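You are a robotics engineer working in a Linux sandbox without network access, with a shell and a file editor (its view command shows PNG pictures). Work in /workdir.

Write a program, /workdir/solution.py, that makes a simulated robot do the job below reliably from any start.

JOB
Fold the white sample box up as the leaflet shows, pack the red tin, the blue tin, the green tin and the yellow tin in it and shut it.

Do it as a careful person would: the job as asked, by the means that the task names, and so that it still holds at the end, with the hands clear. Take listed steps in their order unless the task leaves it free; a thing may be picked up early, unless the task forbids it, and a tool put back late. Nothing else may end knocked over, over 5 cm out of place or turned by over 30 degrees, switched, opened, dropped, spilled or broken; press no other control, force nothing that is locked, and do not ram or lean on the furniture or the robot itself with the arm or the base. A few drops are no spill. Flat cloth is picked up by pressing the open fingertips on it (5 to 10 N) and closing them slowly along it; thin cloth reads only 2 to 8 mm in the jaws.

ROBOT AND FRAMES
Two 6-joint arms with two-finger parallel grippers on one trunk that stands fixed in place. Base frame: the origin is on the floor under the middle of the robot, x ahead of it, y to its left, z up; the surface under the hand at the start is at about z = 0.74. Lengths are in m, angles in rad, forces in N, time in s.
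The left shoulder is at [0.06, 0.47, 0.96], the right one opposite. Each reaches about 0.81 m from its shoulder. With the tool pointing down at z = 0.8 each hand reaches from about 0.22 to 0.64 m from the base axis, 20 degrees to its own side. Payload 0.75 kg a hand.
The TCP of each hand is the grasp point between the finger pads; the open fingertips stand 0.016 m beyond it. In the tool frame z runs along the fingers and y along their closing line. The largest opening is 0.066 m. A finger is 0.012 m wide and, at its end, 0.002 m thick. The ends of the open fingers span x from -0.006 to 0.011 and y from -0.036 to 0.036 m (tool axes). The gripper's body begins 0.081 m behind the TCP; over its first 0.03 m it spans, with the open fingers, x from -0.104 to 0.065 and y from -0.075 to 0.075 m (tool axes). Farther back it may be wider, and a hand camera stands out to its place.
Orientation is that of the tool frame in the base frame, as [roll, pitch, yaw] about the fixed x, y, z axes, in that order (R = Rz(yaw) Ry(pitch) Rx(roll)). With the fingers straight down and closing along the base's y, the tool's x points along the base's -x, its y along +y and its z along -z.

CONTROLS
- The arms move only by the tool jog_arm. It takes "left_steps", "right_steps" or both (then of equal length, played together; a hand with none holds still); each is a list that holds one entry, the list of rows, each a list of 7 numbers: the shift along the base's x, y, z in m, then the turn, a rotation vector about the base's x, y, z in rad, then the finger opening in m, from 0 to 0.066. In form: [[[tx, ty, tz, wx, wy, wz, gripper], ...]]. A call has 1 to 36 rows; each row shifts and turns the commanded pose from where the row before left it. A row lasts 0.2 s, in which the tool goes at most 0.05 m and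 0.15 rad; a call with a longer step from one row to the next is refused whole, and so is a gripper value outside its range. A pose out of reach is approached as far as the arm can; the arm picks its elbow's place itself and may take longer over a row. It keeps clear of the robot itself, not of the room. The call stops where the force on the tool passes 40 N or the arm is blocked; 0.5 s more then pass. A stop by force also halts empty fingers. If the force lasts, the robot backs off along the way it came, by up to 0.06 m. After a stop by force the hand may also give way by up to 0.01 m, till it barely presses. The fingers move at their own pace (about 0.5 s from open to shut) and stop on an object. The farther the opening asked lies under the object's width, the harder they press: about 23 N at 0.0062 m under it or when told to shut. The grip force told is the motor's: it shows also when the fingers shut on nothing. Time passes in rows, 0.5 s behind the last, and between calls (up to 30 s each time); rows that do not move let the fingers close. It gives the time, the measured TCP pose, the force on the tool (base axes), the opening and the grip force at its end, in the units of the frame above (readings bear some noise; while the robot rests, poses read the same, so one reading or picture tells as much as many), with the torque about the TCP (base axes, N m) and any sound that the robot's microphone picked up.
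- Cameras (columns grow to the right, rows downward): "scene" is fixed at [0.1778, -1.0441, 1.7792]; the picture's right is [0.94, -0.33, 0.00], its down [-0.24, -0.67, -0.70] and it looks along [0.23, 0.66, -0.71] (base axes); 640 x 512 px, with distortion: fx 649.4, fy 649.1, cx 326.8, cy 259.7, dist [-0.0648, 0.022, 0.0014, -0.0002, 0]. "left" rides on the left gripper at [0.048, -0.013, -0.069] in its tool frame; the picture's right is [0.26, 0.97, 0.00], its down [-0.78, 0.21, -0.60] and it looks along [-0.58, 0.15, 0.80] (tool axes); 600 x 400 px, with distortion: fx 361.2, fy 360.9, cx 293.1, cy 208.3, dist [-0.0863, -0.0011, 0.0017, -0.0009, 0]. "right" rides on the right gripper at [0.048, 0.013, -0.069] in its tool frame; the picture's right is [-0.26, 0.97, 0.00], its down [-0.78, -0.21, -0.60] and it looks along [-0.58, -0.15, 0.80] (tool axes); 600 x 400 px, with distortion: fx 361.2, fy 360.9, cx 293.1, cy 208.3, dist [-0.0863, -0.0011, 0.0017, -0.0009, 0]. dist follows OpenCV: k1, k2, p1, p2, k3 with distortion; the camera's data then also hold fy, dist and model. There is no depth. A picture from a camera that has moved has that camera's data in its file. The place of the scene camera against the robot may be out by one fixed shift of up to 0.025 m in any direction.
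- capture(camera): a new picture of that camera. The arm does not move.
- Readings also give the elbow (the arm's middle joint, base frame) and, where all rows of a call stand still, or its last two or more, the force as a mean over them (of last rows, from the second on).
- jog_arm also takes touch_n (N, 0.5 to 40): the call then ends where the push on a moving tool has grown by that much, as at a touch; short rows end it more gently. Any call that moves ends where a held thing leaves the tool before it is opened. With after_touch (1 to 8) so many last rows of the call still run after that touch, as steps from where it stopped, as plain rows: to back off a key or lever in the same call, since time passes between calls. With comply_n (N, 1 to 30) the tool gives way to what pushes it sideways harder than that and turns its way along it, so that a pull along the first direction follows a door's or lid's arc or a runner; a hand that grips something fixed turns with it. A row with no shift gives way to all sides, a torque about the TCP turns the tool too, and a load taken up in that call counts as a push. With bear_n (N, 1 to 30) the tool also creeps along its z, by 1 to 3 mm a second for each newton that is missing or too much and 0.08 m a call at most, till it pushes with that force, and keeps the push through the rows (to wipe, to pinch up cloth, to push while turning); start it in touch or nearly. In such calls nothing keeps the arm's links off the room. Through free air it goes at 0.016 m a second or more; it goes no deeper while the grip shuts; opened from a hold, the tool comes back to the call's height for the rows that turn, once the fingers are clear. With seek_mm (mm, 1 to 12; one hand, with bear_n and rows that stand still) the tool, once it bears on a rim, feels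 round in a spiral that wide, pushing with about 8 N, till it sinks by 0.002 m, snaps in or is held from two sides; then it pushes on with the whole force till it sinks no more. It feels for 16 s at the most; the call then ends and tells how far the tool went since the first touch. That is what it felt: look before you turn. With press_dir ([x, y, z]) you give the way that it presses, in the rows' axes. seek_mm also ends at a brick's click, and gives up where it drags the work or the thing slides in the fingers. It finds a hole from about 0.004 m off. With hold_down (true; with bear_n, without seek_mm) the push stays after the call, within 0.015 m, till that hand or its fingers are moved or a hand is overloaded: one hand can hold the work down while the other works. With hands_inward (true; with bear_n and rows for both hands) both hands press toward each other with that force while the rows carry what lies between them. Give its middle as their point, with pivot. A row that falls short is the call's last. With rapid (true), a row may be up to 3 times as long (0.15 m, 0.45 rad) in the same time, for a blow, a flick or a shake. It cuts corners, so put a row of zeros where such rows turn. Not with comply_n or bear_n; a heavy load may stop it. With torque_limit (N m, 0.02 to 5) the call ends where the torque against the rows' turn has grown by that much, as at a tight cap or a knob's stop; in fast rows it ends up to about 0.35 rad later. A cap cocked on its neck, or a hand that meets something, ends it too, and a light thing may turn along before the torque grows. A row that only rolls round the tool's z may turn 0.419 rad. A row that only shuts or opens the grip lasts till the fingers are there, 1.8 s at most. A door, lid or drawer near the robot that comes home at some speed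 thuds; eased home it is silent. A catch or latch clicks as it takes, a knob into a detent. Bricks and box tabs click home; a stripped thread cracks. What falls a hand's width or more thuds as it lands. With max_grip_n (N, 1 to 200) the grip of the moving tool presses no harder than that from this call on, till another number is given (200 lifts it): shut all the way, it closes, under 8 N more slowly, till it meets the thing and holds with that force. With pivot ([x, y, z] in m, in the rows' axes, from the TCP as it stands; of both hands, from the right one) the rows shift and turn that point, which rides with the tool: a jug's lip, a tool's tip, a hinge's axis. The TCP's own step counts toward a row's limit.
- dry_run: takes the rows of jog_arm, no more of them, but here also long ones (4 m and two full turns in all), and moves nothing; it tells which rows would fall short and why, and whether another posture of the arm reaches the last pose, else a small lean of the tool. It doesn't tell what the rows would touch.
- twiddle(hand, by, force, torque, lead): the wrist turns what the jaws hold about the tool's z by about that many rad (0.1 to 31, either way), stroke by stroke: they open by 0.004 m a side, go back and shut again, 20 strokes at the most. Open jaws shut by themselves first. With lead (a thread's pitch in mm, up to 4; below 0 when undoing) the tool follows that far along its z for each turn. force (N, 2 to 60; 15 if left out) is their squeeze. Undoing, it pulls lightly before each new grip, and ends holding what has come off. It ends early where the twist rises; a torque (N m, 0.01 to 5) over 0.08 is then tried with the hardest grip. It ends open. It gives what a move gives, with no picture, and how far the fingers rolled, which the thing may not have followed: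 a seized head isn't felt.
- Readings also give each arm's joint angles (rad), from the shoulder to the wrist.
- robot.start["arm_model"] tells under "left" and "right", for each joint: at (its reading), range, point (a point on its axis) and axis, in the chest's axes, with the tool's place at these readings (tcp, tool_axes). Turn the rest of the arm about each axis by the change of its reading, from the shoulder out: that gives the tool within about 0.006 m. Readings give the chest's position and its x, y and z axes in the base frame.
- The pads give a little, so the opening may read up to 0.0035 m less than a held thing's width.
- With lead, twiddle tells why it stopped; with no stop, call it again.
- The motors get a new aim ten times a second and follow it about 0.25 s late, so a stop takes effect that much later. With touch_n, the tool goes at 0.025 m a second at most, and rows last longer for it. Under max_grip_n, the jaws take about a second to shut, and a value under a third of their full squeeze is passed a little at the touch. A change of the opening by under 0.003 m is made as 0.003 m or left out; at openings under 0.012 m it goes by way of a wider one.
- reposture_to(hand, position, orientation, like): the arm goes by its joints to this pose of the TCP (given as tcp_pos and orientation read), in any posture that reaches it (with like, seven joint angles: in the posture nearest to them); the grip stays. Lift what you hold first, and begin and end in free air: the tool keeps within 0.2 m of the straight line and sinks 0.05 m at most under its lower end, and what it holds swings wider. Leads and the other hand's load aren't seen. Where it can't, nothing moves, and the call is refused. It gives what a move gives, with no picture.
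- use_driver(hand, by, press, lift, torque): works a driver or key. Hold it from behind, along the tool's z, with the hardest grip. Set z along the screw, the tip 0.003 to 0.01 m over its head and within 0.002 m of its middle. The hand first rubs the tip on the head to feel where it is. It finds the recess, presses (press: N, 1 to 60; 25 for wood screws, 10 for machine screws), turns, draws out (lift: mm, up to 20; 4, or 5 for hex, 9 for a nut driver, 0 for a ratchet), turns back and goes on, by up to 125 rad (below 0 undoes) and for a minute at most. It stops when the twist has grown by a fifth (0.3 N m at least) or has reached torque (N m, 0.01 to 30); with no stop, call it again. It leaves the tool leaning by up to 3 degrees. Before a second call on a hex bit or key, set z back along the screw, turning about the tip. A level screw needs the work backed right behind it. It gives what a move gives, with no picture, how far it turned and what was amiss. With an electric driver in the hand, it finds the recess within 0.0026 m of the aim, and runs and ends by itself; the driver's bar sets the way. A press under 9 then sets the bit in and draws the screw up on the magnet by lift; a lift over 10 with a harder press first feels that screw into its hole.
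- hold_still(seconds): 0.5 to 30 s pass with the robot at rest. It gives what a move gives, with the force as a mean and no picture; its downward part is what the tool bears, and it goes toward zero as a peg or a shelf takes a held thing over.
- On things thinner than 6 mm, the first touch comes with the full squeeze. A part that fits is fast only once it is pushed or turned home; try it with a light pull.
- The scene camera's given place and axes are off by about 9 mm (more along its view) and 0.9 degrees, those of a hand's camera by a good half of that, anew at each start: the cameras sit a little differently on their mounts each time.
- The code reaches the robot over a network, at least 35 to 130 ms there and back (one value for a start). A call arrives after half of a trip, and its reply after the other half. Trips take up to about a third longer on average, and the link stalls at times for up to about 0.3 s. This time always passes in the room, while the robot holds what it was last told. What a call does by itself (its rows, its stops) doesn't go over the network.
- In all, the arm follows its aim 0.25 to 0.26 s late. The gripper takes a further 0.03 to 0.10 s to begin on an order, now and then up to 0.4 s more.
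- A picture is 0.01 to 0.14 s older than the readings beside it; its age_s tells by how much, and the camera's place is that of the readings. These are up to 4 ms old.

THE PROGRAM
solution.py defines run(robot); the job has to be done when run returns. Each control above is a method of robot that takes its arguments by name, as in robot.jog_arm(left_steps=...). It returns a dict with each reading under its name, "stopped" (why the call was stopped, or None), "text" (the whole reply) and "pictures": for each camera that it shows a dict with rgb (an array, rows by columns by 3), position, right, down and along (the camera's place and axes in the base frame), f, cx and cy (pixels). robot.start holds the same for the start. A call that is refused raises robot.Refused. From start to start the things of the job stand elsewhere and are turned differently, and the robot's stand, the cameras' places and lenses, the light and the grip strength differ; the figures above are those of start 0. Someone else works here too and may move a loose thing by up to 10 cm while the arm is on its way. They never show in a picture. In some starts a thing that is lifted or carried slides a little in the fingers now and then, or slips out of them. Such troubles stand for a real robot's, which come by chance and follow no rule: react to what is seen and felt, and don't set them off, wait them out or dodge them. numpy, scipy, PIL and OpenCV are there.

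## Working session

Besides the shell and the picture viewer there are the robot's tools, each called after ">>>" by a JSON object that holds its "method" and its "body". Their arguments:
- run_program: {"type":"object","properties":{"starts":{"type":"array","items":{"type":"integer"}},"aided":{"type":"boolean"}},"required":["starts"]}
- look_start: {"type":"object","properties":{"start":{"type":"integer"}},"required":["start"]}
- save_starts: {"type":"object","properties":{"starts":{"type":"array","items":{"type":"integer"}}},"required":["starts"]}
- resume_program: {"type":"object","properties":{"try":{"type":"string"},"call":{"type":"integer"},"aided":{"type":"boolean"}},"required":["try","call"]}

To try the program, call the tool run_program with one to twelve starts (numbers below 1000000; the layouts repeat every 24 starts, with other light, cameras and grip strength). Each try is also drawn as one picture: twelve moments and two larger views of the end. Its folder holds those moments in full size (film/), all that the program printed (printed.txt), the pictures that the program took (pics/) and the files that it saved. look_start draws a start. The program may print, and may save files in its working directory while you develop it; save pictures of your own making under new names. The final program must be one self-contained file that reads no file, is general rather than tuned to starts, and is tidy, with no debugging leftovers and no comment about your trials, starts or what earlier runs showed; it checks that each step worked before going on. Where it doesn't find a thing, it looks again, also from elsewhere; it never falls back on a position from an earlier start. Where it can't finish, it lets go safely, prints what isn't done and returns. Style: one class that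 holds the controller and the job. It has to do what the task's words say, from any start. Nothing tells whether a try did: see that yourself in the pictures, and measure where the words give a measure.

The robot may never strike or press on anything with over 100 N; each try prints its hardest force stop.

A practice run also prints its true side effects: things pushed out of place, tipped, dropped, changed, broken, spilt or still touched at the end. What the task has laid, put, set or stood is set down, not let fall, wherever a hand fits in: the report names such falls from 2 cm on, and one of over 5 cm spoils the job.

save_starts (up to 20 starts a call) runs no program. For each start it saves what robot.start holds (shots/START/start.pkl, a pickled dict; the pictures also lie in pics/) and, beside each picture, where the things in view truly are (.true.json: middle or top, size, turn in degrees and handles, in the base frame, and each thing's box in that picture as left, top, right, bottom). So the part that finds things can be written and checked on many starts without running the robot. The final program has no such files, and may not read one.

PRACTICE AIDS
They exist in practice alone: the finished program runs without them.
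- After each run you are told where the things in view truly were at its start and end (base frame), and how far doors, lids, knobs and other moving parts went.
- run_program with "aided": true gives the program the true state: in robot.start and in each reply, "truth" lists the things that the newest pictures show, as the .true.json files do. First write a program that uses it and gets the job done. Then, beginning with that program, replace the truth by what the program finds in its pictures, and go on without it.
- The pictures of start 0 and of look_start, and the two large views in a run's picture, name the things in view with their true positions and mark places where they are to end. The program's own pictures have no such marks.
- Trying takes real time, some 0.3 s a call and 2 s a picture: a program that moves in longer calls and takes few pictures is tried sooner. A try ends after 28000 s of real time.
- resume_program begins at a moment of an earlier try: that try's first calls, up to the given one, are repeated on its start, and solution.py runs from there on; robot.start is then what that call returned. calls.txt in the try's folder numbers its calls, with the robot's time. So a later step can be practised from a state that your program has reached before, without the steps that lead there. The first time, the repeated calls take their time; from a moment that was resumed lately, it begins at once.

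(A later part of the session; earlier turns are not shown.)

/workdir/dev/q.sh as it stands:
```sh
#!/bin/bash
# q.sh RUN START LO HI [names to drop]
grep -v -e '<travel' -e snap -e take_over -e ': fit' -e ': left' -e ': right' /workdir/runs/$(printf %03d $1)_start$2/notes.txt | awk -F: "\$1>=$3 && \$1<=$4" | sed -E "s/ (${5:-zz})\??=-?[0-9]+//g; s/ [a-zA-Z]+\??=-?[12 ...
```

>>> {"method": "run_program", "body": {"starts": [91,94,73,75,79,80,84,86], "aided": true}}

```text
start 91: the program ran to its end; ended at 985 s after 296 calls; force stops 2, the hardest at 40 N; side effects: sample box is still touched; picture: runs/077_start91/film.png
truly, at the start (base frame, m): white sample box middle [0.467, 0.016, 0.741], turned -5.0 degrees; red tin middle [0.403, -0.217, 0.754], turned -105.0 degrees; white sample box inside top [0.467, 0.017, 0.743], turned -5.0 degrees; blue tin middle [0.481, -0.221, 0.754], turned -96.0 degrees; green tin middle [0.558, -0.225, 0.754], turned -87.0 degrees; yellow tin middle [0.636, -0.229, 0.754], turned -78.0 degrees; green cloth middle [0.51, -0.414, 0.758], its own corners [[0.488, -0.306, 0.741], [0.493, -0.423, 0.745], [0.501, -0.579, 0.741], [0.6, -0.346, 0.741]], 38% lying open; tin carrier middle [0.52, -0.223, 0.743], turned -93.0 degrees; white sample box inner wall middle [0.455, -0.13, 0.741], turned to 0.0 degrees (shut 90.0, open 0.0); white sample box left side middle [0.357, 0.025, 0.741], turned to 0.0 degrees (shut 90.0, open 0.0); white sample box wall top middle [0.457, -0.108, 0.741], turned to -0.0 degrees (shut 90.0, open 0.0); white sample box left back ear middle [0.365, 0.125, 0.741], turned to 0.0 degrees (shut 90.0, open 0.0); white sample box left front ear middle [0.348, -0.077, 0.741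], turned to 0.0 degrees (shut 90.0, open 0.0); white sample box front wall middle [0.459, -0.085, 0.741], turned to -0.0 degrees (shut 90.0, open 0.0); white sample box right front ear middle [0.569, -0.096, 0.741], turned to 0.0 degrees (shut 90.0, open 0.0); white sample box back wall middle [0.476, 0.117, 0.741], turned to -0.0 degrees (shut 90.0, open 0.0)
truly, at the end (base frame, m): white sample box middle [0.396, 0.021, 0.741], turned -1.0 degrees; red tin middle [0.403, -0.217, 0.754], turned -105.0 degrees; white sample box inside top [0.396, 0.023, 0.743], turned -1.0 degrees; blue tin middle [0.481, -0.221, 0.754], turned -96.0 degrees; green tin middle [0.558, -0.225, 0.754], turned -87.0 degrees; yellow tin middle [0.636, -0.229, 0.754], turned -78.0 degrees; white sample box back wall middle [0.397, 0.122, 0.741], turned to 0.0 degrees (shut 90.0, open 0.0); white sample box left back ear middle [0.328, 0.102, 0.761], turned to 84.6 degrees (shut 90.0, open 0.0); white sample box right back ear middle [0.466, 0.1, 0.761], turned to 84.6 degrees (shut 90.0, open 0.0); white sample box left side middle [0.305, 0.022, 0.761], turned to 90.2 degrees (shut 90.0, open 0.0); white sample box right side middle [0.487, 0.02, 0.761], turned to 90.2 degrees (shut 90.0, open 0.0); white sample box inner wall middle [0.395, -0.054, 0.762], turned to 98.3 degrees (shut 90.0, open 0.0); white sample box wall top middle [0.395, -0.058, 0.781], turned to 80.5 degrees (shut 90.0, open 0.0); white sample box front wall middle [0.395, -0.061, 0.761], turned to 89.3 degrees (shut 90.0, open 0.0); white sample box lid middle [0.398, 0.218, 0.742], turned to -0.0 degrees (shut 90.0, open 0.0); white sample box left front ear middle [0.328, -0.057, 0.761], turned to 89.5 degrees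 (shut 90.0, open 0.0)
truly, parts that move: white sample box inner wall turns from 90 (shut) to 0 (open) degrees: 0 at the start, 0 to 110.3 on the way, 98.3 at the end; white sample box left side turns from 90 (shut) to 0 (open) degrees: 0 at the start, 0 to 159.6 on the way, 90.2 at the end; white sample box wall top turns from 90 (shut) to 0 (open) degrees: -0 at the start, -0.1 to 97.3 on the way, 80.5 at the end; white sample box left back ear turns from 90 (shut) to 0 (open) degrees: 0 at the start, -75.5 to 149.1 on the way, 84.6 at the end; white sample box left front ear turns from 90 (shut) to 0 (open) degrees: 0 at the start, -72.5 to 148.5 on the way, 89.5 at the end; white sample box front wall turns from 90 (shut) to 0 (open) degrees: -0 at the start, -0.1 to 90.9 on the way, 89.3 at the end; white sample box right front ear turns from 90 (shut) to 0 (open) degrees: 0 at the start, -64.6 to 149.2 on the way, 89.5 at the end; white sample box back wall turns from 90 (shut) to 0 (open) degrees: -0 at the start, -0 to 0.1 on the way, 0 at the end
110 STOP row 20 (right hand): the force on the tool passed
119 STOP row 25 (right hand): the force on the tool passed
288 heard click, click
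 0@0 1@32 2@38 3@99 4@137 5@148 6@173 7@190 8@209 9@219 10@238 11@248
296  box [396, 21, 741] y-1 t0 inner=98 sL=90 rim=80 beL=85 feL=90 front=89 feR?=90 beR=85 sR=90
== end @296 t=985

start 94: the program ran to its end; ended at 967 s after 296 calls; force stops 0; side effects: sample box is still touched; picture: runs/077_start94/film.png
truly, at the start (base frame, m): white sample box middle [0.439, 0.02, 0.745], turned -29.0 degrees; red tin middle [0.296, -0.242, 0.754], turned -108.0 degrees; white sample box inside top [0.44, 0.021, 0.746], turned -29.0 degrees; blue tin middle [0.373, -0.25, 0.754], turned -99.0 degrees; green tin middle [0.451, -0.259, 0.754], turned -90.0 degrees; yellow tin middle [0.528, -0.267, 0.754], turned -81.0 degrees; tin carrier middle [0.412, -0.255, 0.743], turned -96.0 degrees; green cloth middle [0.46, -0.464, 0.758], its own corners [[0.438, -0.356, 0.741], [0.443, -0.473, 0.745], [0.451, -0.629, 0.741], [0.55, -0.396, 0.741]], 38% lying open; white sample box right front ear middle [0.487, -0.123, 0.746], turned to -0.0 degrees (shut 90.0, open 0.0); white sample box left front ear middle [0.292, -0.017, 0.742], turned to 0.4 degrees (shut 90.0, open 0.0); white sample box left side middle [0.341, 0.073, 0.743], turned to 0.1 degrees (shut 90.0, open 0.0); white sample box inner wall middle [0.368, -0.109, 0.743], turned to 0.0 degrees (shut 90.0, open 0.0); white sample box wall top middle [0.379, -0.089, 0.743], turned to 0.0 degrees (shut 90.0, open 0.0); white sample box front wall middle [0.39, -0.069, 0.744], turned to 0.1 degrees (shut 90.0, open 0.0); white sample box left back ear middle [0.39, 0.161, 0.744], turned to -0.0 degrees (shut 90.0, open 0.0); white sample box back wall middle [0.488, 0.108, 0.745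], turned to -1.2 degrees (shut 90.0, open 0.0)
truly, at the end (base frame, m): white sample box middle [0.4, -0.015, 0.741], turned -5.0 degrees; red tin middle [0.296, -0.242, 0.754], turned -108.0 degrees; white sample box inside top [0.4, -0.014, 0.743], turned -5.0 degrees; blue tin middle [0.373, -0.25, 0.754], turned -99.0 degrees; green tin middle [0.451, -0.259, 0.754], turned -90.0 degrees; yellow tin middle [0.528, -0.267, 0.754], turned -81.0 degrees; white sample box back wall middle [0.408, 0.086, 0.741], turned to 0.0 degrees (shut 90.0, open 0.0); white sample box left back ear middle [0.338, 0.071, 0.76], turned to 84.6 degrees (shut 90.0, open 0.0); white sample box right back ear middle [0.475, 0.058, 0.76], turned to 85.2 degrees (shut 90.0, open 0.0); white sample box left side middle [0.309, -0.007, 0.761], turned to 91.0 degrees (shut 90.0, open 0.0); white sample box right side middle [0.49, -0.023, 0.761], turned to 91.1 degrees (shut 90.0, open 0.0); white sample box inner wall middle [0.393, -0.09, 0.763], turned to 98.5 degrees (shut 90.0, open 0.0); white sample box wall top middle [0.393, -0.093, 0.781], turned to 80.4 degrees (shut 90.0, open 0.0); white sample box front wall middle [0.392, -0.097, 0.761], turned to 89.3 degrees (shut 90.0, open 0.0); white sample box lid middle [0.417, 0.181, 0.741], turned to -0.0 degrees (shut 90.0, open 0.0); white sample box left front ear middle [0.326, -0.087, 0.76], turned to 89.5 degrees (shut 90.0, open 0.0)
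truly, parts that move: white sample box right front ear turns from 90 (shut) to 0 (open) degrees: -0 at the start, -65.2 to 148.6 on the way, 89.5 at the end; white sample box left front ear turns from 90 (shut) to 0 (open) degrees: 0.4 at the start, -75.6 to 148 on the way, 89.5 at the end; white sample box left side turns from 90 (shut) to 0 (open) degrees: 0.1 at the start, 0.1 to 159.6 on the way, 91 at the end; white sample box inner wall turns from 90 (shut) to 0 (open) degrees: 0 at the start, 0 to 106.6 on the way, 98.5 at the end; white sample box wall top turns from 90 (shut) to 0 (open) degrees: 0 at the start, 0 to 97.7 on the way, 80.4 at the end; white sample box front wall turns from 90 (shut) to 0 (open) degrees: 0.1 at the start, -0 to 89.8 on the way, 89.3 at the end; white sample box left back ear turns from 90 (shut) to 0 (open) degrees: -0 at the start, -75.6 to 148.7 on the way, 84.6 at the end; white sample box back wall turns from 90 (shut) to 0 (open) degrees: -1.2 at the start, -1.5 to 0.4 on the way, 0 at the end
288 heard click, click
296 PERC d[0, 2] -0.0 *inner=239/268
 0@0 1@33 2@35 3@122 4@139 5@150 6@177 7@194 8@213 9@223 10@242 11@252
296  box [400, -15, 741] y-5 t0 feR?=90 feL=90 sL=91 inner=98 rim=80 front=89 beL=85 flap?=1 beR=85 sR=91
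== end @296 t=967

start 73: the program ran to its end; ended at 899 s after 272 calls; force stops 0; side effects: sample box is still touched; picture: runs/077_start73/film.png
truly, at the start (base frame, m): white sample box middle [0.413, -0.017, 0.741], turned 22.0 degrees; red tin middle [0.554, -0.224, 0.754], turned 93.0 degrees; white sample box inside top [0.412, -0.015, 0.743], turned 22.0 degrees; blue tin middle [0.478, -0.244, 0.754], turned 102.0 degrees; green tin middle [0.403, -0.264, 0.754], turned 111.0 degrees; yellow tin middle [0.328, -0.284, 0.754], turned 120.0 degrees; green cloth middle [0.46, -0.464, 0.758], its own corners [[0.438, -0.356, 0.741], [0.443, -0.473, 0.745], [0.451, -0.629, 0.741], [0.55, -0.395, 0.741]], 38% lying open; white sample box left back ear middle [0.273, 0.036, 0.741], turned to 0.0 degrees (shut 90.0, open 0.0); white sample box left side middle [0.31, -0.058, 0.741], turned to 0.0 degrees (shut 90.0, open 0.0); white sample box back wall middle [0.375, 0.077, 0.741], turned to -0.0 degrees (shut 90.0, open 0.0); tin carrier middle [0.441, -0.254, 0.743], turned 105.0 degrees; white sample box left lid wing middle [0.244, 0.131, 0.741], turned to 0.0 degrees (shut 90.0, open 0.0); white sample box lid middle [0.34, 0.167, 0.741], turned to -0.0 degrees (shut 90.0, open 0.0); white sample box left front ear middle [0.348, -0.153, 0.741], turned to 0.0 degrees (shut 90.0, open 0.0); white sample box right back ear middle [0.479, 0.118, 0.741], turned to 0.0 degrees (shut 90.0, open 0.0); white sample box front wall middle [0.45, -0.111, 0.741], turned to -0.0 degrees (shut 90.0, open 0.0)
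truly, at the end (base frame, m): white sample box middle [0.412, -0.01, 0.741], turned 1.0 degrees; red tin middle [0.554, -0.224, 0.754], turned 93.0 degrees; white sample box inside top [0.412, -0.009, 0.743], turned 1.0 degrees; blue tin middle [0.478, -0.244, 0.754], turned 102.0 degrees; green tin middle [0.403, -0.264, 0.754], turned 111.0 degrees; yellow tin middle [0.328, -0.284, 0.754], turned 120.0 degrees; white sample box back wall middle [0.409, 0.091, 0.741], turned to 0.0 degrees (shut 90.0, open 0.0); white sample box left back ear middle [0.341, 0.068, 0.761], turned to 84.5 degrees (shut 90.0, open 0.0); white sample box right back ear middle [0.479, 0.071, 0.761], turned to 84.8 degrees (shut 90.0, open 0.0); white sample box left side middle [0.32, -0.012, 0.761], turned to 90.4 degrees (shut 90.0, open 0.0); white sample box right side middle [0.503, -0.008, 0.761], turned to 90.2 degrees (shut 90.0, open 0.0); white sample box inner wall middle [0.413, -0.085, 0.763], turned to 98.9 degrees (shut 90.0, open 0.0); white sample box wall top middle [0.414, -0.089, 0.781], turned to 79.9 degrees (shut 90.0, open 0.0); white sample box front wall middle [0.414, -0.092, 0.761], turned to 89.3 degrees (shut 90.0, open 0.0); white sample box lid middle [0.407, 0.187, 0.741], turned to -0.0 degrees (shut 90.0, open 0.0); white sample box left front ear middle [0.346, -0.09, 0.761], turned to 89.5 degrees (shut 90.0, open 0.0)
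truly, parts that move: white sample box left back ear turns from 90 (shut) to 0 (open) degrees: 0 at the start, -76.7 to 148.8 on the way, 84.5 at the end; white sample box left side turns from 90 (shut) to 0 (open) degrees: 0 at the start, 0 to 160 on the way, 90.4 at the end; white sample box back wall turns from 90 (shut) to 0 (open) degrees: -0 at the start, -0 to 0.2 on the way, 0 at the end; white sample box left lid wing turns from 90 (shut) to 0 (open) degrees: 0 at the start, 0 to 0.1 on the way, 0.1 at the end; white sample box lid turns from 90 (shut) to 0 (open) degrees: -0 at the start, -0 to -0 on the way, -0 at the end; white sample box left front ear turns from 90 (shut) to 0 (open) degrees: 0 at the start, -76.8 to 148.2 on the way, 89.5 at the end; white sample box right back ear turns from 90 (shut) to 0 (open) degrees: 0 at the start, -70.7 to 149 on the way, 84.8 at the end; white sample box front wall turns from 90 (shut) to 0 (open) degrees: -0 at the start, -0 to 90.7 on the way, 89.3 at the end
264 heard click, click
 0@0 1@34 2@36 3@102 4@119 5@130 6@155 7@172 8@191 9@201 10@220 11@230
272  box [412, -10, 741] y1 t0 beL=84 sL=90 feL=90 beR=85 front=89 inner=99 sR=90 feR?=90 rim=80
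== end @272 t=899

start 75: the program ran to its end; ended at 895 s after 275 calls; force stops 0; side effects: sample box is still touched; picture: runs/077_start75/film.png
truly, at the start (base frame, m): white sample box middle [0.464, 0.0, 0.741], turned -13.0 degrees; red tin middle [0.367, -0.243, 0.754], turned -102.0 degrees; white sample box inside top [0.464, 0.002, 0.743], turned -13.0 degrees; blue tin middle [0.445, -0.242, 0.754], turned -93.0 degrees; green tin middle [0.523, -0.242, 0.754], turned -84.0 degrees; yellow tin middle [0.601, -0.241, 0.754], turned -75.0 degrees; white sample box left side middle [0.355, 0.024, 0.741], turned to 0.0 degrees (shut 90.0, open 0.0); white sample box left back ear middle [0.378, 0.122, 0.741], turned to 0.0 degrees (shut 90.0, open 0.0); white sample box left front ear middle [0.334, -0.076, 0.741], turned to 0.0 degrees (shut 90.0, open 0.0); white sample box back wall middle [0.486, 0.099, 0.741], turned to -0.0 degrees (shut 90.0, open 0.0); white sample box front wall middle [0.442, -0.099, 0.741], turned to -0.0 degrees (shut 90.0, open 0.0); white sample box wall top middle [0.437, -0.121, 0.741], turned to 0.0 degrees (shut 90.0, open 0.0); white sample box inner wall middle [0.432, -0.143, 0.741], turned to 0.0 degrees (shut 90.0, open 0.0); white sample box left lid wing middle [0.408, 0.217, 0.741], turned to 0.0 degrees (shut 90.0, open 0.0); white sample box lid middle [0.507, 0.193, 0.741], turned to -0.0 degrees (shut 90.0, open 0.0); white sample box right side middle [0.573, -0.024, 0.741], turned to 0.0 degrees (shut 90.0, open 0.0)
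truly, at the end (base frame, m): white sample box middle [0.409, -0.004, 0.741], turned 0.0 degrees; red tin middle [0.367, -0.243, 0.754], turned -102.0 degrees; white sample box inside top [0.409, -0.003, 0.743], turned 0.0 degrees; blue tin middle [0.445, -0.242, 0.754], turned -93.0 degrees; green tin middle [0.523, -0.242, 0.754], turned -84.0 degrees; yellow tin middle [0.601, -0.241, 0.754], turned -75.0 degrees; white sample box back wall middle [0.409, 0.097, 0.742], turned to 0.1 degrees (shut 90.0, open 0.0); white sample box left back ear middle [0.34, 0.076, 0.761], turned to 84.5 degrees (shut 90.0, open 0.0); white sample box right back ear middle [0.479, 0.076, 0.761], turned to 84.2 degrees (shut 90.0, open 0.0); white sample box left side middle [0.317, -0.004, 0.761], turned to 90.1 degrees (shut 90.0, open 0.0); white sample box right side middle [0.5, -0.005, 0.761], turned to 90.1 degrees (shut 90.0, open 0.0); white sample box inner wall middle [0.408, -0.079, 0.762], turned to 97.5 degrees (shut 90.0, open 0.0); white sample box wall top middle [0.408, -0.083, 0.781], turned to 81.4 degrees (shut 90.0, open 0.0); white sample box front wall middle [0.408, -0.086, 0.761], turned to 89.3 degrees (shut 90.0, open 0.0); white sample box lid middle [0.41, 0.193, 0.742], turned to -0.2 degrees (shut 90.0, open 0.0); white sample box left front ear middle [0.341, -0.082, 0.761], turned to 89.5 degrees (shut 90.0, open 0.0)
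truly, parts that move: white sample box left side turns from 90 (shut) to 0 (open) degrees: 0 at the start, 0 to 159.7 on the way, 90.1 at the end; white sample box left back ear turns from 90 (shut) to 0 (open) degrees: 0 at the start, -76 to 148.9 on the way, 84.5 at the end; white sample box left front ear turns from 90 (shut) to 0 (open) degrees: 0 at the start, -76 to 148.1 on the way, 89.5 at the end; white sample box back wall turns from 90 (shut) to 0 (open) degrees: -0 at the start, -0.2 to 0.1 on the way, 0.1 at the end; white sample box front wall turns from 90 (shut) to 0 (open) degrees: -0 at the start, -0 to 90.3 on the way, 89.3 at the end; white sample box wall top turns from 90 (shut) to 0 (open) degrees: 0 at the start, 0 to 97.7 on the way, 81.4 at the end; white sample box inner wall turns from 90 (shut) to 0 (open) degrees: 0 at the start, 0 to 105.8 on the way, 97.5 at the end; white sample box left lid wing turns from 90 (shut) to 0 (open) degrees: 0 at the start, 0 to 0 on the way, 0 at the end
267 heard click, click
 0@0 1@31 2@33 3@93 4@110 5@121 6@146 7@163 8@188 9@198 10@217 11@227
275  box [409, -4, 741] y0 t0 sL=90 beL=84 feL=90 front=89 rim=81 inner=98 sR=90 beR=84 feR?=90
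== end @275 t=895

start 79: the program ran to its end; ended at 965 s after 288 calls; force stops 0; side effects: sample box is still touched; picture: runs/077_start79/film.png
truly, at the start (base frame, m): white sample box middle [0.433, 0.073, 0.741], turned 1.0 degrees; red tin middle [0.402, -0.24, 0.754], turned -100.0 degrees; white sample box inside top [0.433, 0.074, 0.743], turned 1.0 degrees; blue tin middle [0.48, -0.237, 0.754], turned -91.0 degrees; green tin middle [0.557, -0.234, 0.754], turned -82.0 degrees; yellow tin middle [0.635, -0.23, 0.754], turned -73.0 degrees; white sample box left front ear middle [0.324, -0.032, 0.741], turned to -0.0 degrees (shut 90.0, open 0.0); white sample box left side middle [0.321, 0.07, 0.741], turned to 0.0 degrees (shut 90.0, open 0.0); white sample box front wall middle [0.435, -0.029, 0.741], turned to -0.0 degrees (shut 90.0, open 0.0); white sample box wall top middle [0.436, -0.051, 0.741], turned to -0.0 degrees (shut 90.0, open 0.0); white sample box inner wall middle [0.436, -0.074, 0.741], turned to -0.0 degrees (shut 90.0, open 0.0); white sample box left back ear middle [0.319, 0.171, 0.741], turned to 0.0 degrees (shut 90.0, open 0.0); white sample box back wall middle [0.43, 0.174, 0.741], turned to -0.0 degrees (shut 90.0, open 0.0); white sample box right front ear middle [0.546, -0.027, 0.741], turned to -0.0 degrees (shut 90.0, open 0.0); white sample box right side middle [0.544, 0.075, 0.741], turned to 0.0 degrees (shut 90.0, open 0.0); green cloth middle [0.51, -0.414, 0.758], its own corners [[0.488, -0.306, 0.741], [0.493, -0.423, 0.745], [0.501, -0.579, 0.741], [0.6, -0.345, 0.741]], 38% lying open
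truly, at the end (base frame, m): white sample box middle [0.398, -0.002, 0.741], turned 0.0 degrees; red tin middle [0.402, -0.24, 0.754], turned -100.0 degrees; white sample box inside top [0.398, -0.001, 0.743], turned 0.0 degrees; blue tin middle [0.48, -0.237, 0.754], turned -91.0 degrees; green tin middle [0.557, -0.234, 0.754], turned -82.0 degrees; yellow tin middle [0.635, -0.23, 0.754], turned -73.0 degrees; white sample box back wall middle [0.398, 0.099, 0.741], turned to 0.0 degrees (shut 90.0, open 0.0); white sample box left back ear middle [0.328, 0.078, 0.761], turned to 84.2 degrees (shut 90.0, open 0.0); white sample box right back ear middle [0.467, 0.078, 0.761], turned to 84.9 degrees (shut 90.0, open 0.0); white sample box left side middle [0.306, -0.003, 0.761], turned to 90.4 degrees (shut 90.0, open 0.0); white sample box right side middle [0.489, -0.002, 0.761], turned to 90.3 degrees (shut 90.0, open 0.0); white sample box inner wall middle [0.398, -0.077, 0.762], turned to 98.3 degrees (shut 90.0, open 0.0); white sample box wall top middle [0.398, -0.081, 0.781], turned to 80.5 degrees (shut 90.0, open 0.0); white sample box front wall middle [0.398, -0.084, 0.761], turned to 89.3 degrees (shut 90.0, open 0.0); white sample box lid middle [0.397, 0.195, 0.741], turned to -0.0 degrees (shut 90.0, open 0.0); white sample box left front ear middle [0.331, -0.081, 0.761], turned to 89.5 degrees (shut 90.0, open 0.0)
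truly, parts that move: white sample box left front ear turns from 90 (shut) to 0 (open) degrees: -0 at the start, -76 to 149.1 on the way, 89.5 at the end; white sample box left side turns from 90 (shut) to 0 (open) degrees: 0 at the start, 0 to 159.7 on the way, 90.4 at the end; white sample box front wall turns from 90 (shut) to 0 (open) degrees: -0 at the start, -0.1 to 90.7 on the way, 89.3 at the end; white sample box wall top turns from 90 (shut) to 0 (open) degrees: -0 at the start, -0 to 97.9 on the way, 80.5 at the end; white sample box inner wall turns from 90 (shut) to 0 (open) degrees: -0 at the start, -0 to 108.7 on the way, 98.3 at the end; white sample box left back ear turns from 90 (shut) to 0 (open) degrees: 0 at the start, -76 to 148.5 on the way, 84.2 at the end; white sample box back wall turns from 90 (shut) to 0 (open) degrees: -0 at the start, -0 to 0.2 on the way, 0 at the end; white sample box right front ear turns from 90 (shut) to 0 (open) degrees: -0 at the start, -65.3 to 147.1 on the way, 89.5 at the end
280 heard click, click
 0@0 1@31 2@37 3@98 4@127 5@138 6@162 7@179 8@198 9@208 10@234 11@244
288  box [398, -2, 741] y0 t0 feL=90 sL=90 front=89 rim=80 inner=98 beL=84 feR?=90 sR=90 beR=85
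== end @288 t=965

start 80: the program ran to its end; ended at 921 s after 266 calls; force stops 0; side effects: sample box is still touched; picture: runs/077_start80/film.png
truly, at the start (base frame, m): white sample box middle [0.403, -0.034, 0.741], turned 12.0 degrees; red tin middle [0.358, -0.271, 0.754], turned -98.0 degrees; white sample box inside top [0.403, -0.032, 0.743], turned 12.0 degrees; blue tin middle [0.436, -0.266, 0.754], turned -89.0 degrees; green tin middle [0.514, -0.261, 0.754], turned -80.0 degrees; yellow tin middle [0.592, -0.256, 0.754], turned -71.0 degrees; white sample box back wall middle [0.382, 0.065, 0.741], turned to -0.0 degrees (shut 90.0, open 0.0); white sample box left side middle [0.295, -0.058, 0.741], turned to 0.0 degrees (shut 90.0, open 0.0); white sample box left back ear middle [0.274, 0.041, 0.741], turned to 0.0 degrees (shut 90.0, open 0.0); white sample box front wall middle [0.425, -0.133, 0.741], turned to -0.0 degrees (shut 90.0, open 0.0); white sample box left front ear middle [0.317, -0.158, 0.741], turned to 0.0 degrees (shut 90.0, open 0.0); white sample box lid middle [0.362, 0.159, 0.741], turned to -0.0 degrees (shut 90.0, open 0.0); white sample box right side middle [0.512, -0.01, 0.741], turned to 0.0 degrees (shut 90.0, open 0.0); white sample box right back ear middle [0.49, 0.088, 0.741], turned to 0.0 degrees (shut 90.0, open 0.0); white sample box left lid wing middle [0.262, 0.14, 0.741], turned to 0.0 degrees (shut 90.0, open 0.0); green cloth middle [0.46, -0.464, 0.758], its own corners [[0.438, -0.356, 0.741], [0.443, -0.473, 0.745], [0.451, -0.629, 0.741], [0.55, -0.395, 0.741]], 38% lying open
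truly, at the end (base frame, m): white sample box middle [0.406, -0.009, 0.741], turned 4.0 degrees; red tin middle [0.358, -0.271, 0.754], turned -98.0 degrees; white sample box inside top [0.406, -0.007, 0.743], turned 4.0 degrees; blue tin middle [0.436, -0.266, 0.754], turned -89.0 degrees; green tin middle [0.514, -0.261, 0.754], turned -80.0 degrees; yellow tin middle [0.592, -0.256, 0.754], turned -71.0 degrees; white sample box back wall middle [0.398, 0.092, 0.741], turned to 0.0 degrees (shut 90.0, open 0.0); white sample box right back ear middle [0.469, 0.076, 0.761], turned to 84.6 degrees (shut 90.0, open 0.0); white sample box left back ear middle [0.331, 0.066, 0.761], turned to 84.5 degrees (shut 90.0, open 0.0); white sample box right side middle [0.497, -0.002, 0.761], turned to 90.1 degrees (shut 90.0, open 0.0); white sample box left side middle [0.315, -0.016, 0.761], turned to 90.2 degrees (shut 90.0, open 0.0); white sample box inner wall middle [0.411, -0.083, 0.763], turned to 98.5 degrees (shut 90.0, open 0.0); white sample box wall top middle [0.412, -0.087, 0.781], turned to 80.3 degrees (shut 90.0, open 0.0); white sample box front wall middle [0.412, -0.091, 0.761], turned to 89.3 degrees (shut 90.0, open 0.0); white sample box lid middle [0.391, 0.188, 0.741], turned to -0.0 degrees (shut 90.0, open 0.0); white sample box right front ear middle [0.479, -0.082, 0.761], turned to 89.5 degrees (shut 90.0, open 0.0)
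truly, parts that move: white sample box back wall turns from 90 (shut) to 0 (open) degrees: -0 at the start, -0 to -0 on the way, 0 at the end; white sample box left side turns from 90 (shut) to 0 (open) degrees: 0 at the start, 0 to 160 on the way, 90.2 at the end; white sample box left back ear turns from 90 (shut) to 0 (open) degrees: 0 at the start, -77 to 148.5 on the way, 84.5 at the end; white sample box front wall turns from 90 (shut) to 0 (open) degrees: -0 at the start, -0 to 90.6 on the way, 89.3 at the end; white sample box left front ear turns from 90 (shut) to 0 (open) degrees: 0 at the start, -77 to 148.4 on the way, 89.5 at the end; white sample box lid turns from 90 (shut) to 0 (open) degrees: -0 at the start, -0 to -0 on the way, -0 at the end; white sample box right side turns from 90 (shut) to 0 (open) degrees: 0 at the start, 0 to 157.9 on the way, 90.1 at the end; white sample box right back ear turns from 90 (shut) to 0 (open) degrees: 0 at the start, -69.9 to 148.8 on the way, 84.6 at the end
258 heard click, click
 0@0 1@34 2@36 3@95 4@114 5@125 6@150 7@167 8@185 9@195 10@214 11@224
266  box [406, -9, 741] y4 t0 sL=90 beL=84 front=89 feL?=90 sR=90 beR=85 rim=80 inner=98 feR=90
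== end @266 t=921

start 84: the program ran to its end; ended at 891 s after 263 calls; force stops 0; side effects: sample box is still touched; picture: runs/077_start84/film.png
truly, at the start (base frame, m): white sample box middle [0.365, -0.014, 0.741], turned -7.0 degrees; red tin middle [0.348, -0.279, 0.754], turned -93.0 degrees; white sample box inside top [0.365, -0.012, 0.743], turned -7.0 degrees; blue tin middle [0.425, -0.267, 0.754], turned -84.0 degrees; green tin middle [0.502, -0.255, 0.754], turned -75.0 degrees; yellow tin middle [0.579, -0.244, 0.754], turned -66.0 degrees; white sample box left side middle [0.254, 0.0, 0.741], turned to 0.0 degrees (shut 90.0, open 0.0); white sample box left front ear middle [0.242, -0.101, 0.741], turned to 0.0 degrees (shut 90.0, open 0.0); green cloth middle [0.46, -0.464, 0.758], its own corners [[0.438, -0.356, 0.741], [0.443, -0.473, 0.745], [0.451, -0.629, 0.741], [0.55, -0.396, 0.741]], 38% lying open; white sample box left back ear middle [0.267, 0.1, 0.741], turned to 0.0 degrees (shut 90.0, open 0.0); white sample box front wall middle [0.352, -0.114, 0.741], turned to -0.0 degrees (shut 90.0, open 0.0); white sample box back wall middle [0.377, 0.087, 0.741], turned to -0.0 degrees (shut 90.0, open 0.0); white sample box wall top middle [0.349, -0.137, 0.741], turned to -0.0 degrees (shut 90.0, open 0.0); white sample box inner wall middle [0.346, -0.159, 0.741], turned to -0.0 degrees (shut 90.0, open 0.0); white sample box right side middle [0.475, -0.027, 0.741], turned to 0.0 degrees (shut 90.0, open 0.0); white sample box left lid wing middle [0.289, 0.197, 0.741], turned to 0.0 degrees (shut 90.0, open 0.0)
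truly, at the end (base frame, m): white sample box middle [0.405, -0.01, 0.741], turned 1.0 degrees; red tin middle [0.348, -0.279, 0.754], turned -93.0 degrees; white sample box inside top [0.405, -0.008, 0.743], turned 1.0 degrees; blue tin middle [0.425, -0.267, 0.754], turned -84.0 degrees; green tin middle [0.502, -0.255, 0.754], turned -75.0 degrees; yellow tin middle [0.579, -0.244, 0.754], turned -66.0 degrees; white sample box back wall middle [0.404, 0.091, 0.741], turned to 0.0 degrees (shut 90.0, open 0.0); white sample box left back ear middle [0.335, 0.07, 0.761], turned to 84.6 degrees (shut 90.0, open 0.0); white sample box right back ear middle [0.474, 0.071, 0.761], turned to 84.2 degrees (shut 90.0, open 0.0); white sample box left side middle [0.314, -0.011, 0.761], turned to 90.2 degrees (shut 90.0, open 0.0); white sample box right side middle [0.497, -0.009, 0.761], turned to 90.1 degrees (shut 90.0, open 0.0); white sample box inner wall middle [0.406, -0.085, 0.762], turned to 98.0 degrees (shut 90.0, open 0.0); white sample box wall top middle [0.406, -0.089, 0.781], turned to 80.8 degrees (shut 90.0, open 0.0); white sample box front wall middle [0.406, -0.092, 0.761], turned to 89.3 degrees (shut 90.0, open 0.0); white sample box lid middle [0.403, 0.187, 0.741], turned to -0.0 degrees (shut 90.0, open 0.0); white sample box left front ear middle [0.339, -0.089, 0.761], turned to 89.5 degrees (shut 90.0, open 0.0)
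truly, parts that move: white sample box left side turns from 90 (shut) to 0 (open) degrees: 0 at the start, 0 to 159.7 on the way, 90.2 at the end; white sample box left front ear turns from 90 (shut) to 0 (open) degrees: 0 at the start, -75.8 to 149.6 on the way, 89.5 at the end; white sample box left back ear turns from 90 (shut) to 0 (open) degrees: 0 at the start, -75.7 to 148.7 on the way, 84.6 at the end; white sample box front wall turns from 90 (shut) to 0 (open) degrees: -0 at the start, -0 to 90.7 on the way, 89.3 at the end; white sample box back wall turns from 90 (shut) to 0 (open) degrees: -0 at the start, -0 to 0.6 on the way, 0 at the end; white sample box wall top turns from 90 (shut) to 0 (open) degrees: -0 at the start, -0 to 96.9 on the way, 80.8 at the end; white sample box inner wall turns from 90 (shut) to 0 (open) degrees: -0 at the start, -0 to 107.9 on the way, 98 at the end; white sample box right side turns from 90 (shut) to 0 (open) degrees: 0 at the start, 0 to 158.2 on the way, 90.1 at the end
255 heard click, click
 0@0 1@34 2@36 3@95 4@112 5@123 6@148 7@165 8@184 9@194 10@213 11@223
263  box [405, -10, 741] y1 t0 sL=90 feL=90 beL=85 front=89 rim=81 inner=98 sR=90 beR=84 feR?=90
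== end @263 t=891

start 86: the program ran to its end; ended at 893 s after 263 calls; force stops 0; side effects: sample box is still touched; picture: runs/077_start86/film.png
truly, at the start (base frame, m): white sample box middle [0.395, 0.016, 0.741], turned 19.0 degrees; red tin middle [0.36, -0.218, 0.754], turned -108.0 degrees; white sample box inside top [0.394, 0.018, 0.743], turned 19.0 degrees; blue tin middle [0.438, -0.226, 0.754], turned -99.0 degrees; green tin middle [0.515, -0.235, 0.754], turned -90.0 degrees; yellow tin middle [0.593, -0.243, 0.754], turned -81.0 degrees; white sample box back wall middle [0.362, 0.112, 0.741], turned to -0.0 degrees (shut 90.0, open 0.0); white sample box left back ear middle [0.257, 0.076, 0.741], turned to 0.0 degrees (shut 90.0, open 0.0); white sample box left side middle [0.289, -0.02, 0.741], turned to 0.0 degrees (shut 90.0, open 0.0); green cloth middle [0.46, -0.414, 0.758], its own corners [[0.438, -0.306, 0.741], [0.443, -0.423, 0.745], [0.451, -0.579, 0.741], [0.55, -0.346, 0.741]], 38% lying open; white sample box lid middle [0.331, 0.203, 0.741], turned to -0.0 degrees (shut 90.0, open 0.0); white sample box right back ear middle [0.467, 0.147, 0.741], turned to 0.0 degrees (shut 90.0, open 0.0); white sample box left lid wing middle [0.234, 0.173, 0.741], turned to 0.0 degrees (shut 90.0, open 0.0); white sample box right side middle [0.5, 0.052, 0.741], turned to 0.0 degrees (shut 90.0, open 0.0); white sample box front wall middle [0.427, -0.08, 0.741], turned to -0.0 degrees (shut 90.0, open 0.0); tin carrier middle [0.477, -0.23, 0.743], turned -96.0 degrees
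truly, at the end (base frame, m): white sample box middle [0.4, 0.01, 0.741], turned 2.0 degrees; red tin middle [0.36, -0.218, 0.754], turned -108.0 degrees; white sample box inside top [0.4, 0.012, 0.743], turned 2.0 degrees; blue tin middle [0.438, -0.226, 0.754], turned -99.0 degrees; green tin middle [0.515, -0.235, 0.754], turned -90.0 degrees; yellow tin middle [0.593, -0.243, 0.754], turned -81.0 degrees; white sample box back wall middle [0.396, 0.111, 0.742], turned to 0.0 degrees (shut 90.0, open 0.0); white sample box right back ear middle [0.466, 0.093, 0.761], turned to 84.6 degrees (shut 90.0, open 0.0); white sample box left back ear middle [0.327, 0.088, 0.761], turned to 84.9 degrees (shut 90.0, open 0.0); white sample box right side middle [0.491, 0.014, 0.761], turned to 90.1 degrees (shut 90.0, open 0.0); white sample box left side middle [0.308, 0.007, 0.761], turned to 90.2 degrees (shut 90.0, open 0.0); white sample box inner wall middle [0.403, -0.064, 0.762], turned to 97.5 degrees (shut 90.0, open 0.0); white sample box wall top middle [0.403, -0.068, 0.781], turned to 81.3 degrees (shut 90.0, open 0.0); white sample box lid middle [0.392, 0.207, 0.742], turned to -0.0 degrees (shut 90.0, open 0.0); white sample box front wall middle [0.403, -0.071, 0.761], turned to 89.3 degrees (shut 90.0, open 0.0); white sample box right front ear middle [0.47, -0.065, 0.761], turned to 89.5 degrees (shut 90.0, open 0.0)
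truly, parts that move: white sample box back wall turns from 90 (shut) to 0 (open) degrees: -0 at the start, -0 to 0.1 on the way, 0 at the end; white sample box left back ear turns from 90 (shut) to 0 (open) degrees: 0 at the start, -74.9 to 149.3 on the way, 84.9 at the end; white sample box left side turns from 90 (shut) to 0 (open) degrees: 0 at the start, 0 to 159.4 on the way, 90.2 at the end; white sample box lid turns from 90 (shut) to 0 (open) degrees: -0 at the start, -0.1 to -0 on the way, -0 at the end; white sample box right back ear turns from 90 (shut) to 0 (open) degrees: 0 at the start, -71.6 to 148.7 on the way, 84.6 at the end; white sample box left lid wing turns from 90 (shut) to 0 (open) degrees: 0 at the start, 0 to 0 on the way, 0 at the end; white sample box right side turns from 90 (shut) to 0 (open) degrees: 0 at the start, 0 to 158.4 on the way, 90.1 at the end; white sample box front wall turns from 90 (shut) to 0 (open) degrees: -0 at the start, -0.1 to 90.7 on the way, 89.3 at the end
255 heard click, click
 0@0 1@34 2@36 3@96 4@113 5@124 6@149 7@166 8@184 9@194 10@213 11@223
263  box [400, 10, 741] y2 t0 beL=85 sL=90 beR=85 sR=90 front=89 feL?=90 rim=81 inner=98 feR=90
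== end @263 t=893
```

```bash
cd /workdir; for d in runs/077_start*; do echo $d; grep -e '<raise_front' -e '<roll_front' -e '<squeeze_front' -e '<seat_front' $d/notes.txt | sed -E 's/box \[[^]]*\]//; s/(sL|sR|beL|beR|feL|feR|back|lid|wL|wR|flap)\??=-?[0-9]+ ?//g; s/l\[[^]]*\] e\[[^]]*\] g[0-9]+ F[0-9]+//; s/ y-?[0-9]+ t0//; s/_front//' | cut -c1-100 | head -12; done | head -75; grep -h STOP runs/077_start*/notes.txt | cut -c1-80
```

```text
runs/077_start73
249:  r[1, -72, 71] e[1, -24, 16] g36 F15  front=67 inner=10 rim=38 <raise
250:  r[1, -47, 54] e[1, 1, -1] g36 F12  front=81 inner=13 rim=87 <raise
251:  r[-1, -121, 106] e[-1, -1, -4] g36 F16  front=43 inner=5 rim=46 <raise
257:  r[0, -71, 33] e[0, 7, 26] g21 F5  front=91 inner=11 rim=97 <roll
260:  r[2, -72, 17] e[2, 6, 10] g18 F20  front=88 inner=61 rim=96 <roll
261:  r[2, -73, 17] e[2, 6, 10] g18 F18  front=88 inner=63 rim=95 <squeeze
262:  r[1, -77, 9] e[1, 2, 4] g9 F16  front=90 inner=108 rim=73 <squeeze
263: r[1, -77, 10] e[1, 2, 3] g9 F8  front=90 inner=108 rim=73 <seat
264: r[1, -77, 4] e[1, 2, 1] g9 F15  front=90 inner=100 rim=80 <seat
265: r[0, -77, 4] e[0, 2, 1] g9 F16  front=90 inner=100 rim=80 <seat
266: r[0, -74, 16] e[0, 2, -1] g15 F15  front=89 inner=99 rim=80 <seat
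runs/077_start75
246:  r[-1, -73, 68] e[-1, -25, 13] g36 F17  front=70 rim=35 inner=7 <raise
247:  r[0, -47, 52] e[0, 1, -2] g35 F13  front=88 rim=86 inner=10 <raise
248:  r[-1, -120, 108] e[-1, 0, -2] g36 F17  front=48 rim=45 inner=3 <raise
254:  r[-2, -69, 23] e[-2, 9, 16] g28 F19  front=87 rim=98 inner=30 <roll
255:  r[-1, -70, 20] e[-1, 9, 13] g27 F10  front=88 rim=97 inner=41 <roll
258:  r[1, -76, 9] e[1, 2, 2] g12 F1  front=90 rim=70 inner=106 <roll
261:  r[1, -77, 10] e[1, 2, 3] g10 F1  front=90 rim=76 inner=102 <roll
264:  r[1, -77, 10] e[1, 2, 3] g10 F5  front=90 rim=77 inner=102 <roll
265:  r[0, -77, 10] e[0, 2, 3] g8 F16  front=90 rim=78 inner=103 <squeeze
266: r[1, -77, 10] e[1, 2, 3] g9 F11  front=90 rim=79 inner=102 <seat
267: r[-1, -77, 1] e[-1, 2, -2] g9 F19  front=90 rim=82 inner=99 <seat
268: r[-1, -77, 2] e[-1, 1, -1] g9 F12  front=90 rim=82 inner=99 <seat
runs/077_start79
263:  r[0, -69, 68] e[0, -21, 13] g36 F16  front=80 rim=26 inner=7 <raise
264:  r[0, -50, 52] e[0, -1, -2] g35 F16  front=91 rim=87 inner=10 <raise
265:  r[-1, -119, 108] e[-1, 0, -1] g36 F17  front=50 rim=46 inner=4 <raise
271:  r[-1, -69, 23] e[-1, 9, 16] g28 F8  front=88 rim=98 inner=30 <roll
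274:  r[1, -70, 8] e[1, 9, 1] g26 F2  front=88 rim=98 inner=56 <roll
277:  r[1, -75, 9] e[1, 4, 2] g13 F23  front=89 rim=71 inner=103 <roll
278:  r[1, -77, 10] e[1, 2, 3] g8 F9  front=90 rim=72 inner=109 <squeeze
279: r[1, -77, 9] e[1, 2, 2] g9 F6  front=90 rim=72 inner=108 <seat
280: r[-2, -77, 2] e[-2, 2, -1] g10 F17  front=90 rim=81 inner=100 <seat
281: r[-1, -77, 2] e[-1, 2, -1] g10 F6  front=90 rim=81 inner=100 <seat
282: r[0, -76, 15] e[0, 0, -2] g15 F9  front=89 rim=80 inner=98 <seat
runs/077_start80
243:  r[1, -68, 71] e[1, -19, 16] g36 F16  front=72 rim=41 inner=10 <raise
244:  r[1, -48, 52] e[1, 1, -3] g35 F10  front=82 rim=91 inner=12 <raise
245:  r[-1, -120, 108] e[0, 0, -1] g36 F15  front=44 rim=48 inner=4 <raise
251:  r[1, -72, 33] e[1, 7, 26] g21 F4  front=91 rim=98 inner=13 <roll
254:  r[2, -73, 18] e[2, 6, 11] g18 F19  front=88 rim=93 inner=65 <roll
255:  r[2, -73, 18] e[2, 5, 11] g18 F16  front=88 rim=92 inner=67 <squeeze
256:  r[1, -77, 10] e[1, 2, 5] g8 F14  front=90 rim=72 inner=108 <squeeze
257: r[1, -77, 10] e[1, 2, 3] g9 F12  front=90 rim=73 inner=107 <seat
258: r[-1, -77, 3] e[-1, 2, 0] g9 F19  front=90 rim=80 inner=100 <seat
259: r[-1, -77, 3] e[-1, 2, 0] g9 F6  front=90 rim=80 inner=100 <seat
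260: r[-1, -75, 17] e[-1, 1, 0] g15 F8  front=89 rim=80 inner=98 <seat
runs/077_start84
242:  r[0, -69, 69] e[0, -21, 14] g36 F15  front=80 rim=26 inner=7 <raise
243:  r[1, -49, 53] e[1, 0, -2] g35 F13  front=91 rim=87 inner=10 <raise
244:  r[0, -121, 108] e[0, -1, -1] g36 F14  front=50 rim=46 inner=4 <raise
250:  r[0, -72, 33] e[0, 7, 26] g21 F21  front=91 rim=97 inner=12 <roll
251:  r[2, -73, 20] e[2, 5, 13] g17 F12  front=89 rim=92 inner=66 <roll
252:  r[2, -74, 20] e[2, 5, 13] g17 F9  front=88 rim=92 inner=67 <squeeze
253:  r[2, -77, 10] e[2, 1, 5] g8 F18  front=90 rim=72 inner=108 <squeeze
254: r[2, -77, 11] e[2, 1, 4] g9 F3  front=90 rim=73 inner=107 <seat
255: r[1, -77, 3] e[1, 1, 0] g9 F16  front=90 rim=81 inner=99 <seat
256: r[0, -78, 3] e[0, 1, 0] g9 F16  front=90 rim=81 inner=99 <seat
257: r[1, -77, 16] e[1, -1, -1] g15 F8  front=89 rim=81 inner=98 <seat
runs/077_start86
242:  r[1, -69, 68] e[1, -21, 13] g36 F16  front=78 rim=28 inner=4 <raise
243:  r[1, -49, 52] e[1, 0, -3] g35 F15  front=91 rim=88 inner=8 <raise
244:  r[-1, -120, 108] e[-1, 0, -1] g36 F15  front=50 rim=46 inner=2 <raise
250:  r[0, -71, 32] e[0, 7, 25] g21 F21  front=91 rim=97 inner=9 <roll
251:  r[2, -72, 15] e[2, 6, 8] g20 F24  front=89 rim=97 inner=59 <roll
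252:  r[2, -73, 16] e[2, 6, 9] g19 F19  front=88 rim=97 inner=60 <squeeze
253:  r[1, -78, 8] e[1, 1, 3] g9 F19  front=90 rim=75 inner=105 <squeeze
254: r[1, -78, 8] e[1, 1, 1] g9 F5  front=90 rim=76 inner=105 <seat
255: r[0, -78, 2] e[0, 1, -1] g10 F19  front=90 rim=81 inner=99 <seat
256: r[0, -78, 2] e[0, 1, -1] g9 F2  front=90 rim=81 inner=99 <seat
257: r[0, -75, 17] e[0, 1, 0] g15 F11  front=89 rim=81 inner=98 <seat
runs/077_start91
274:  r[0, -64, 68] e[0, -16, 13] g36 F18  inner=17 rim=16 front=86 <raise
257: 257 STOP row 36 (right hand): the held thing left the tool
255: 255 STOP row 3 (right hand): the held thing left the tool;
256: 256 STOP ght hand): the held thing left the tool; the comm
258: 258 STOP row 12 (right hand): the held thing left the tool
259: 259 STOP ght hand): the held thing left the tool; the comm
260: 260 STOP ght hand): the held thing left the tool; the comm
261: 261 STOP row 1 (right hand): the held thing left the tool;
271: 271 STOP row 35 (right hand): the held thing left the tool
274: 274 STOP row 8 (right hand): the held thing left the tool;
251: 251 STOP row 36 (right hand): the held thing left the tool
282: 282 STOP row 34 (right hand): the held thing left the tool
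281: 281 STOP row 36 (right hand): the held thing left the tool
```

```bash
cd /workdir && for d in runs/077_start91 runs/077_start94; do echo $d; grep -e '<pry_front' -e '<raise_front' -e '<roll_front' -e '<squeeze_front' -e '<seat_front' $d/notes.txt | sed -E 's/box \[[^]]*\]//; s/(sL|sR|beL|beR|feL|feR|back|lid|wL|wR|flap)\??=-?[0-9]+ ?//g; s/l\[[^]]*\] e\[[^]]*\] g[0-9]+ F[0-9]+//; s/ y-?[0-9]+ t0//; s/_front//' | cut -c1-100 ; done; dev/q.sh 77 91 99 137 | grep -v refit | cut -c1-130; dev/q.sh 77 94 290 297
```

```text
runs/077_start91
266:  r[2, -126, 24] e[-2, -19, -19] g66 F21  inner=10 rim=11 front=4 <pry
267:  r[3, -115, 36] e[-2, -8, -7] g66 F33  inner=28 rim=25 <pry
268:  r[4, -132, 42] e[-1, -1, -1] g66 F19  inner=10 rim=8 <pry
274:  r[0, -64, 68] e[0, -16, 13] g36 F18  inner=17 rim=16 front=86 <raise
275:  r[0, -49, 53] e[0, -1, -2] g35 F17  inner=23 rim=82 front=91 <raise
276:  r[0, -120, 107] e[0, 0, -2] g36 F16  inner=13 rim=42 front=50 <raise
282:  r[-1, -69, 23] e[-1, 9, 16] g29 F1  inner=31 rim=97 front=87 <roll
285:  r[0, -75, 8] e[0, 3, 1] g11 F30  inner=106 rim=70 front=90 <roll
286:  r[0, -76, 9] e[0, 2, 2] g8 F14  inner=110 rim=70 front=90 <squeeze
287: r[0, -76, 9] e[0, 2, 2] g9 F17  inner=110 rim=71 front=90 <seat
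288: r[-1, -77, 2] e[-1, 2, -1] g9 F22  inner=100 rim=81 front=90 <seat
289: r[-2, -77, 2] e[-2, 2, -1] g9 F22  inner=100 rim=81 front=90 <seat
290: r[-1, -76, 15] e[-1, 0, -2] g15 F9  inner=98 rim=80 front=89 <seat
runs/077_start94
265:  r[5, -124, 27] e[0, -17, -15] g66 F18  inner=12 rim=13 front=6 <pry
266:  r[4, -106, 39] e[-1, 0, -4] g66 F17  inner=15 rim=48 front=2 <pry
267:  r[4, -131, 40] e[-1, 0, -3] g66 F17  inner=3 rim=23 <pry
273:  r[2, -67, 71] e[2, -18, 16] g36 F15  inner=10 rim=48 front=69 <raise
274:  r[2, -48, 52] e[2, 0, -3] g35 F12  inner=11 rim=94 front=78 <raise
275:  r[-1, -121, 106] e[-1, -1, -3] g36 F14  inner=3 rim=51 front=42 <raise
281:  r[1, -70, 21] e[1, 9, 14] g27 F2  inner=38 rim=98 front=88 <roll
284:  r[1, -71, 10] e[1, 8, 3] g22 F23  inner=62 rim=96 front=88 <roll
285:  r[0, -71, 10] e[0, 7, 3] g21 F20  inner=66 rim=92 front=88 <squeeze
286:  r[-1, -77, 6] e[-1, 1, 1] g9 F15  inner=107 rim=74 front=90 <squeeze
287: r[-1, -77, 6] e[-1, 2, -1] g9 F10  inner=107 rim=74 front=90 <seat
288: r[-2, -77, 3] e[-2, 1, 0] g9 F20  inner=100 rim=80 front=90 <seat
289: r[-2, -77, 3] e[-2, 1, 0] g9 F7  inner=100 rim=80 front=90 <seat
290: r[0, -77, 15] e[0, -1, -2] g15 F8  inner=98 rim=80 front=89 <seat
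99: calib True 19
99: gauge (array([ 0.0049,  0.005 , -0.0005]), np.float64(0.015695772318964525), array([0.396 , 0.0224, 0.742 ]))
99: STEP 3 lift_side('right',) 216 22
104: l[0, -36, 6] e[0, -1, 4] g0 F18 box [397, 21, 741] y-2  <hold
105: l[1, -37, 5] e[1, -2, 3] g0 F28 box [397, 20, 741] y-2  <hold
109: l[0, -34, 5] e[2, -4, 3] g0 F22 r[105, -44, 9] e[-12, 0, -28] g66 F4 box [398, 19, 741] y-2 <pry_side
110: l[0, -35, 5] e[2, -4, 3] g0 F3 r[97, -46, 15] e[-20, -2, -21] g66 F10 box [398, 18, 741] y-3  <pry_side
113: l[0, -35, 5] e[2, -5, 3] g0 F20 r[101, -65, 59] e[0, 0, -1] g66 F27 box [398, 18, 741] y-3  <back_off
119: l[0, -34, 5] e[2, -5, 3] g0 F4 r[97, -44, 13] e[-20, -1, -24] g66 F9 box [398, 18, 741] y-3  <pry_side
122: l[0, -34, 5] e[1, -5, 3] g0 F21 r[101, -65, 57] e[0, 0, -1] g66 F25 box [398, 18, 741] y-3  <back_off
129: l[0, -34, 5] e[2, -5, 3] g0 F20 r[105, -44, 9] e[-12, 0, -28] g66 F6 box [398, 18, 741] y-3 <pry_side
130: l[0, -34, 5] e[2, -5, 3] g0 F25 r[94, -46, 21] e[-23, -2, -16] g66 F38 box [398, 17, 741] y-4 sR=25 <pry_side
131: l[0, -34, 5] e[2, -5, 3] g0 F22 r[88, -45, 31] e[-29, -2, -6] g66 F35 box [398, 17, 741] y-4 sR=42 <pry_side
132: l[0, -34, 5] e[2, -5, 3] g0 F20 r[117, -44, 37] e[0, -1, 1] g66 F31 box [398, 18, 741] y-4 sR=23 <pry_side
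137: STEP 4 lift_side('left',) 415 40
290: r[0, -77, 15] e[0, -1, -2] g15 F8 box [399, -15, 741] y-5 feR=90 feL=90 sL=91 inner=98 rim=80 front=89 beL=85 beR=85 sR=91 <seat_front
291: r[0, -80, 14] e[0, -2, -2] g30 F20 box [399, -15, 741] y-5 feR=90 feL=90 sL=91 inner=98 rim=80 front=89 beL=85 beR=85 sR=91 <lock_front
292: r[1, -81, 65] e[1, -2, -1] g30 F8 box [399, -15, 741] y-5 feR=90 feL=90 sL=91 inner=98 rim=80 front=89 beL=85 beR=85 sR=91 <lift_off
296: refit 2   504/535 d[0, 2] -0.0 
296: refit 2   504/536 d[0, 2] -0.0 
296: refit 2   560/614 d[0, 2] -0.0 *inner=239/268
```

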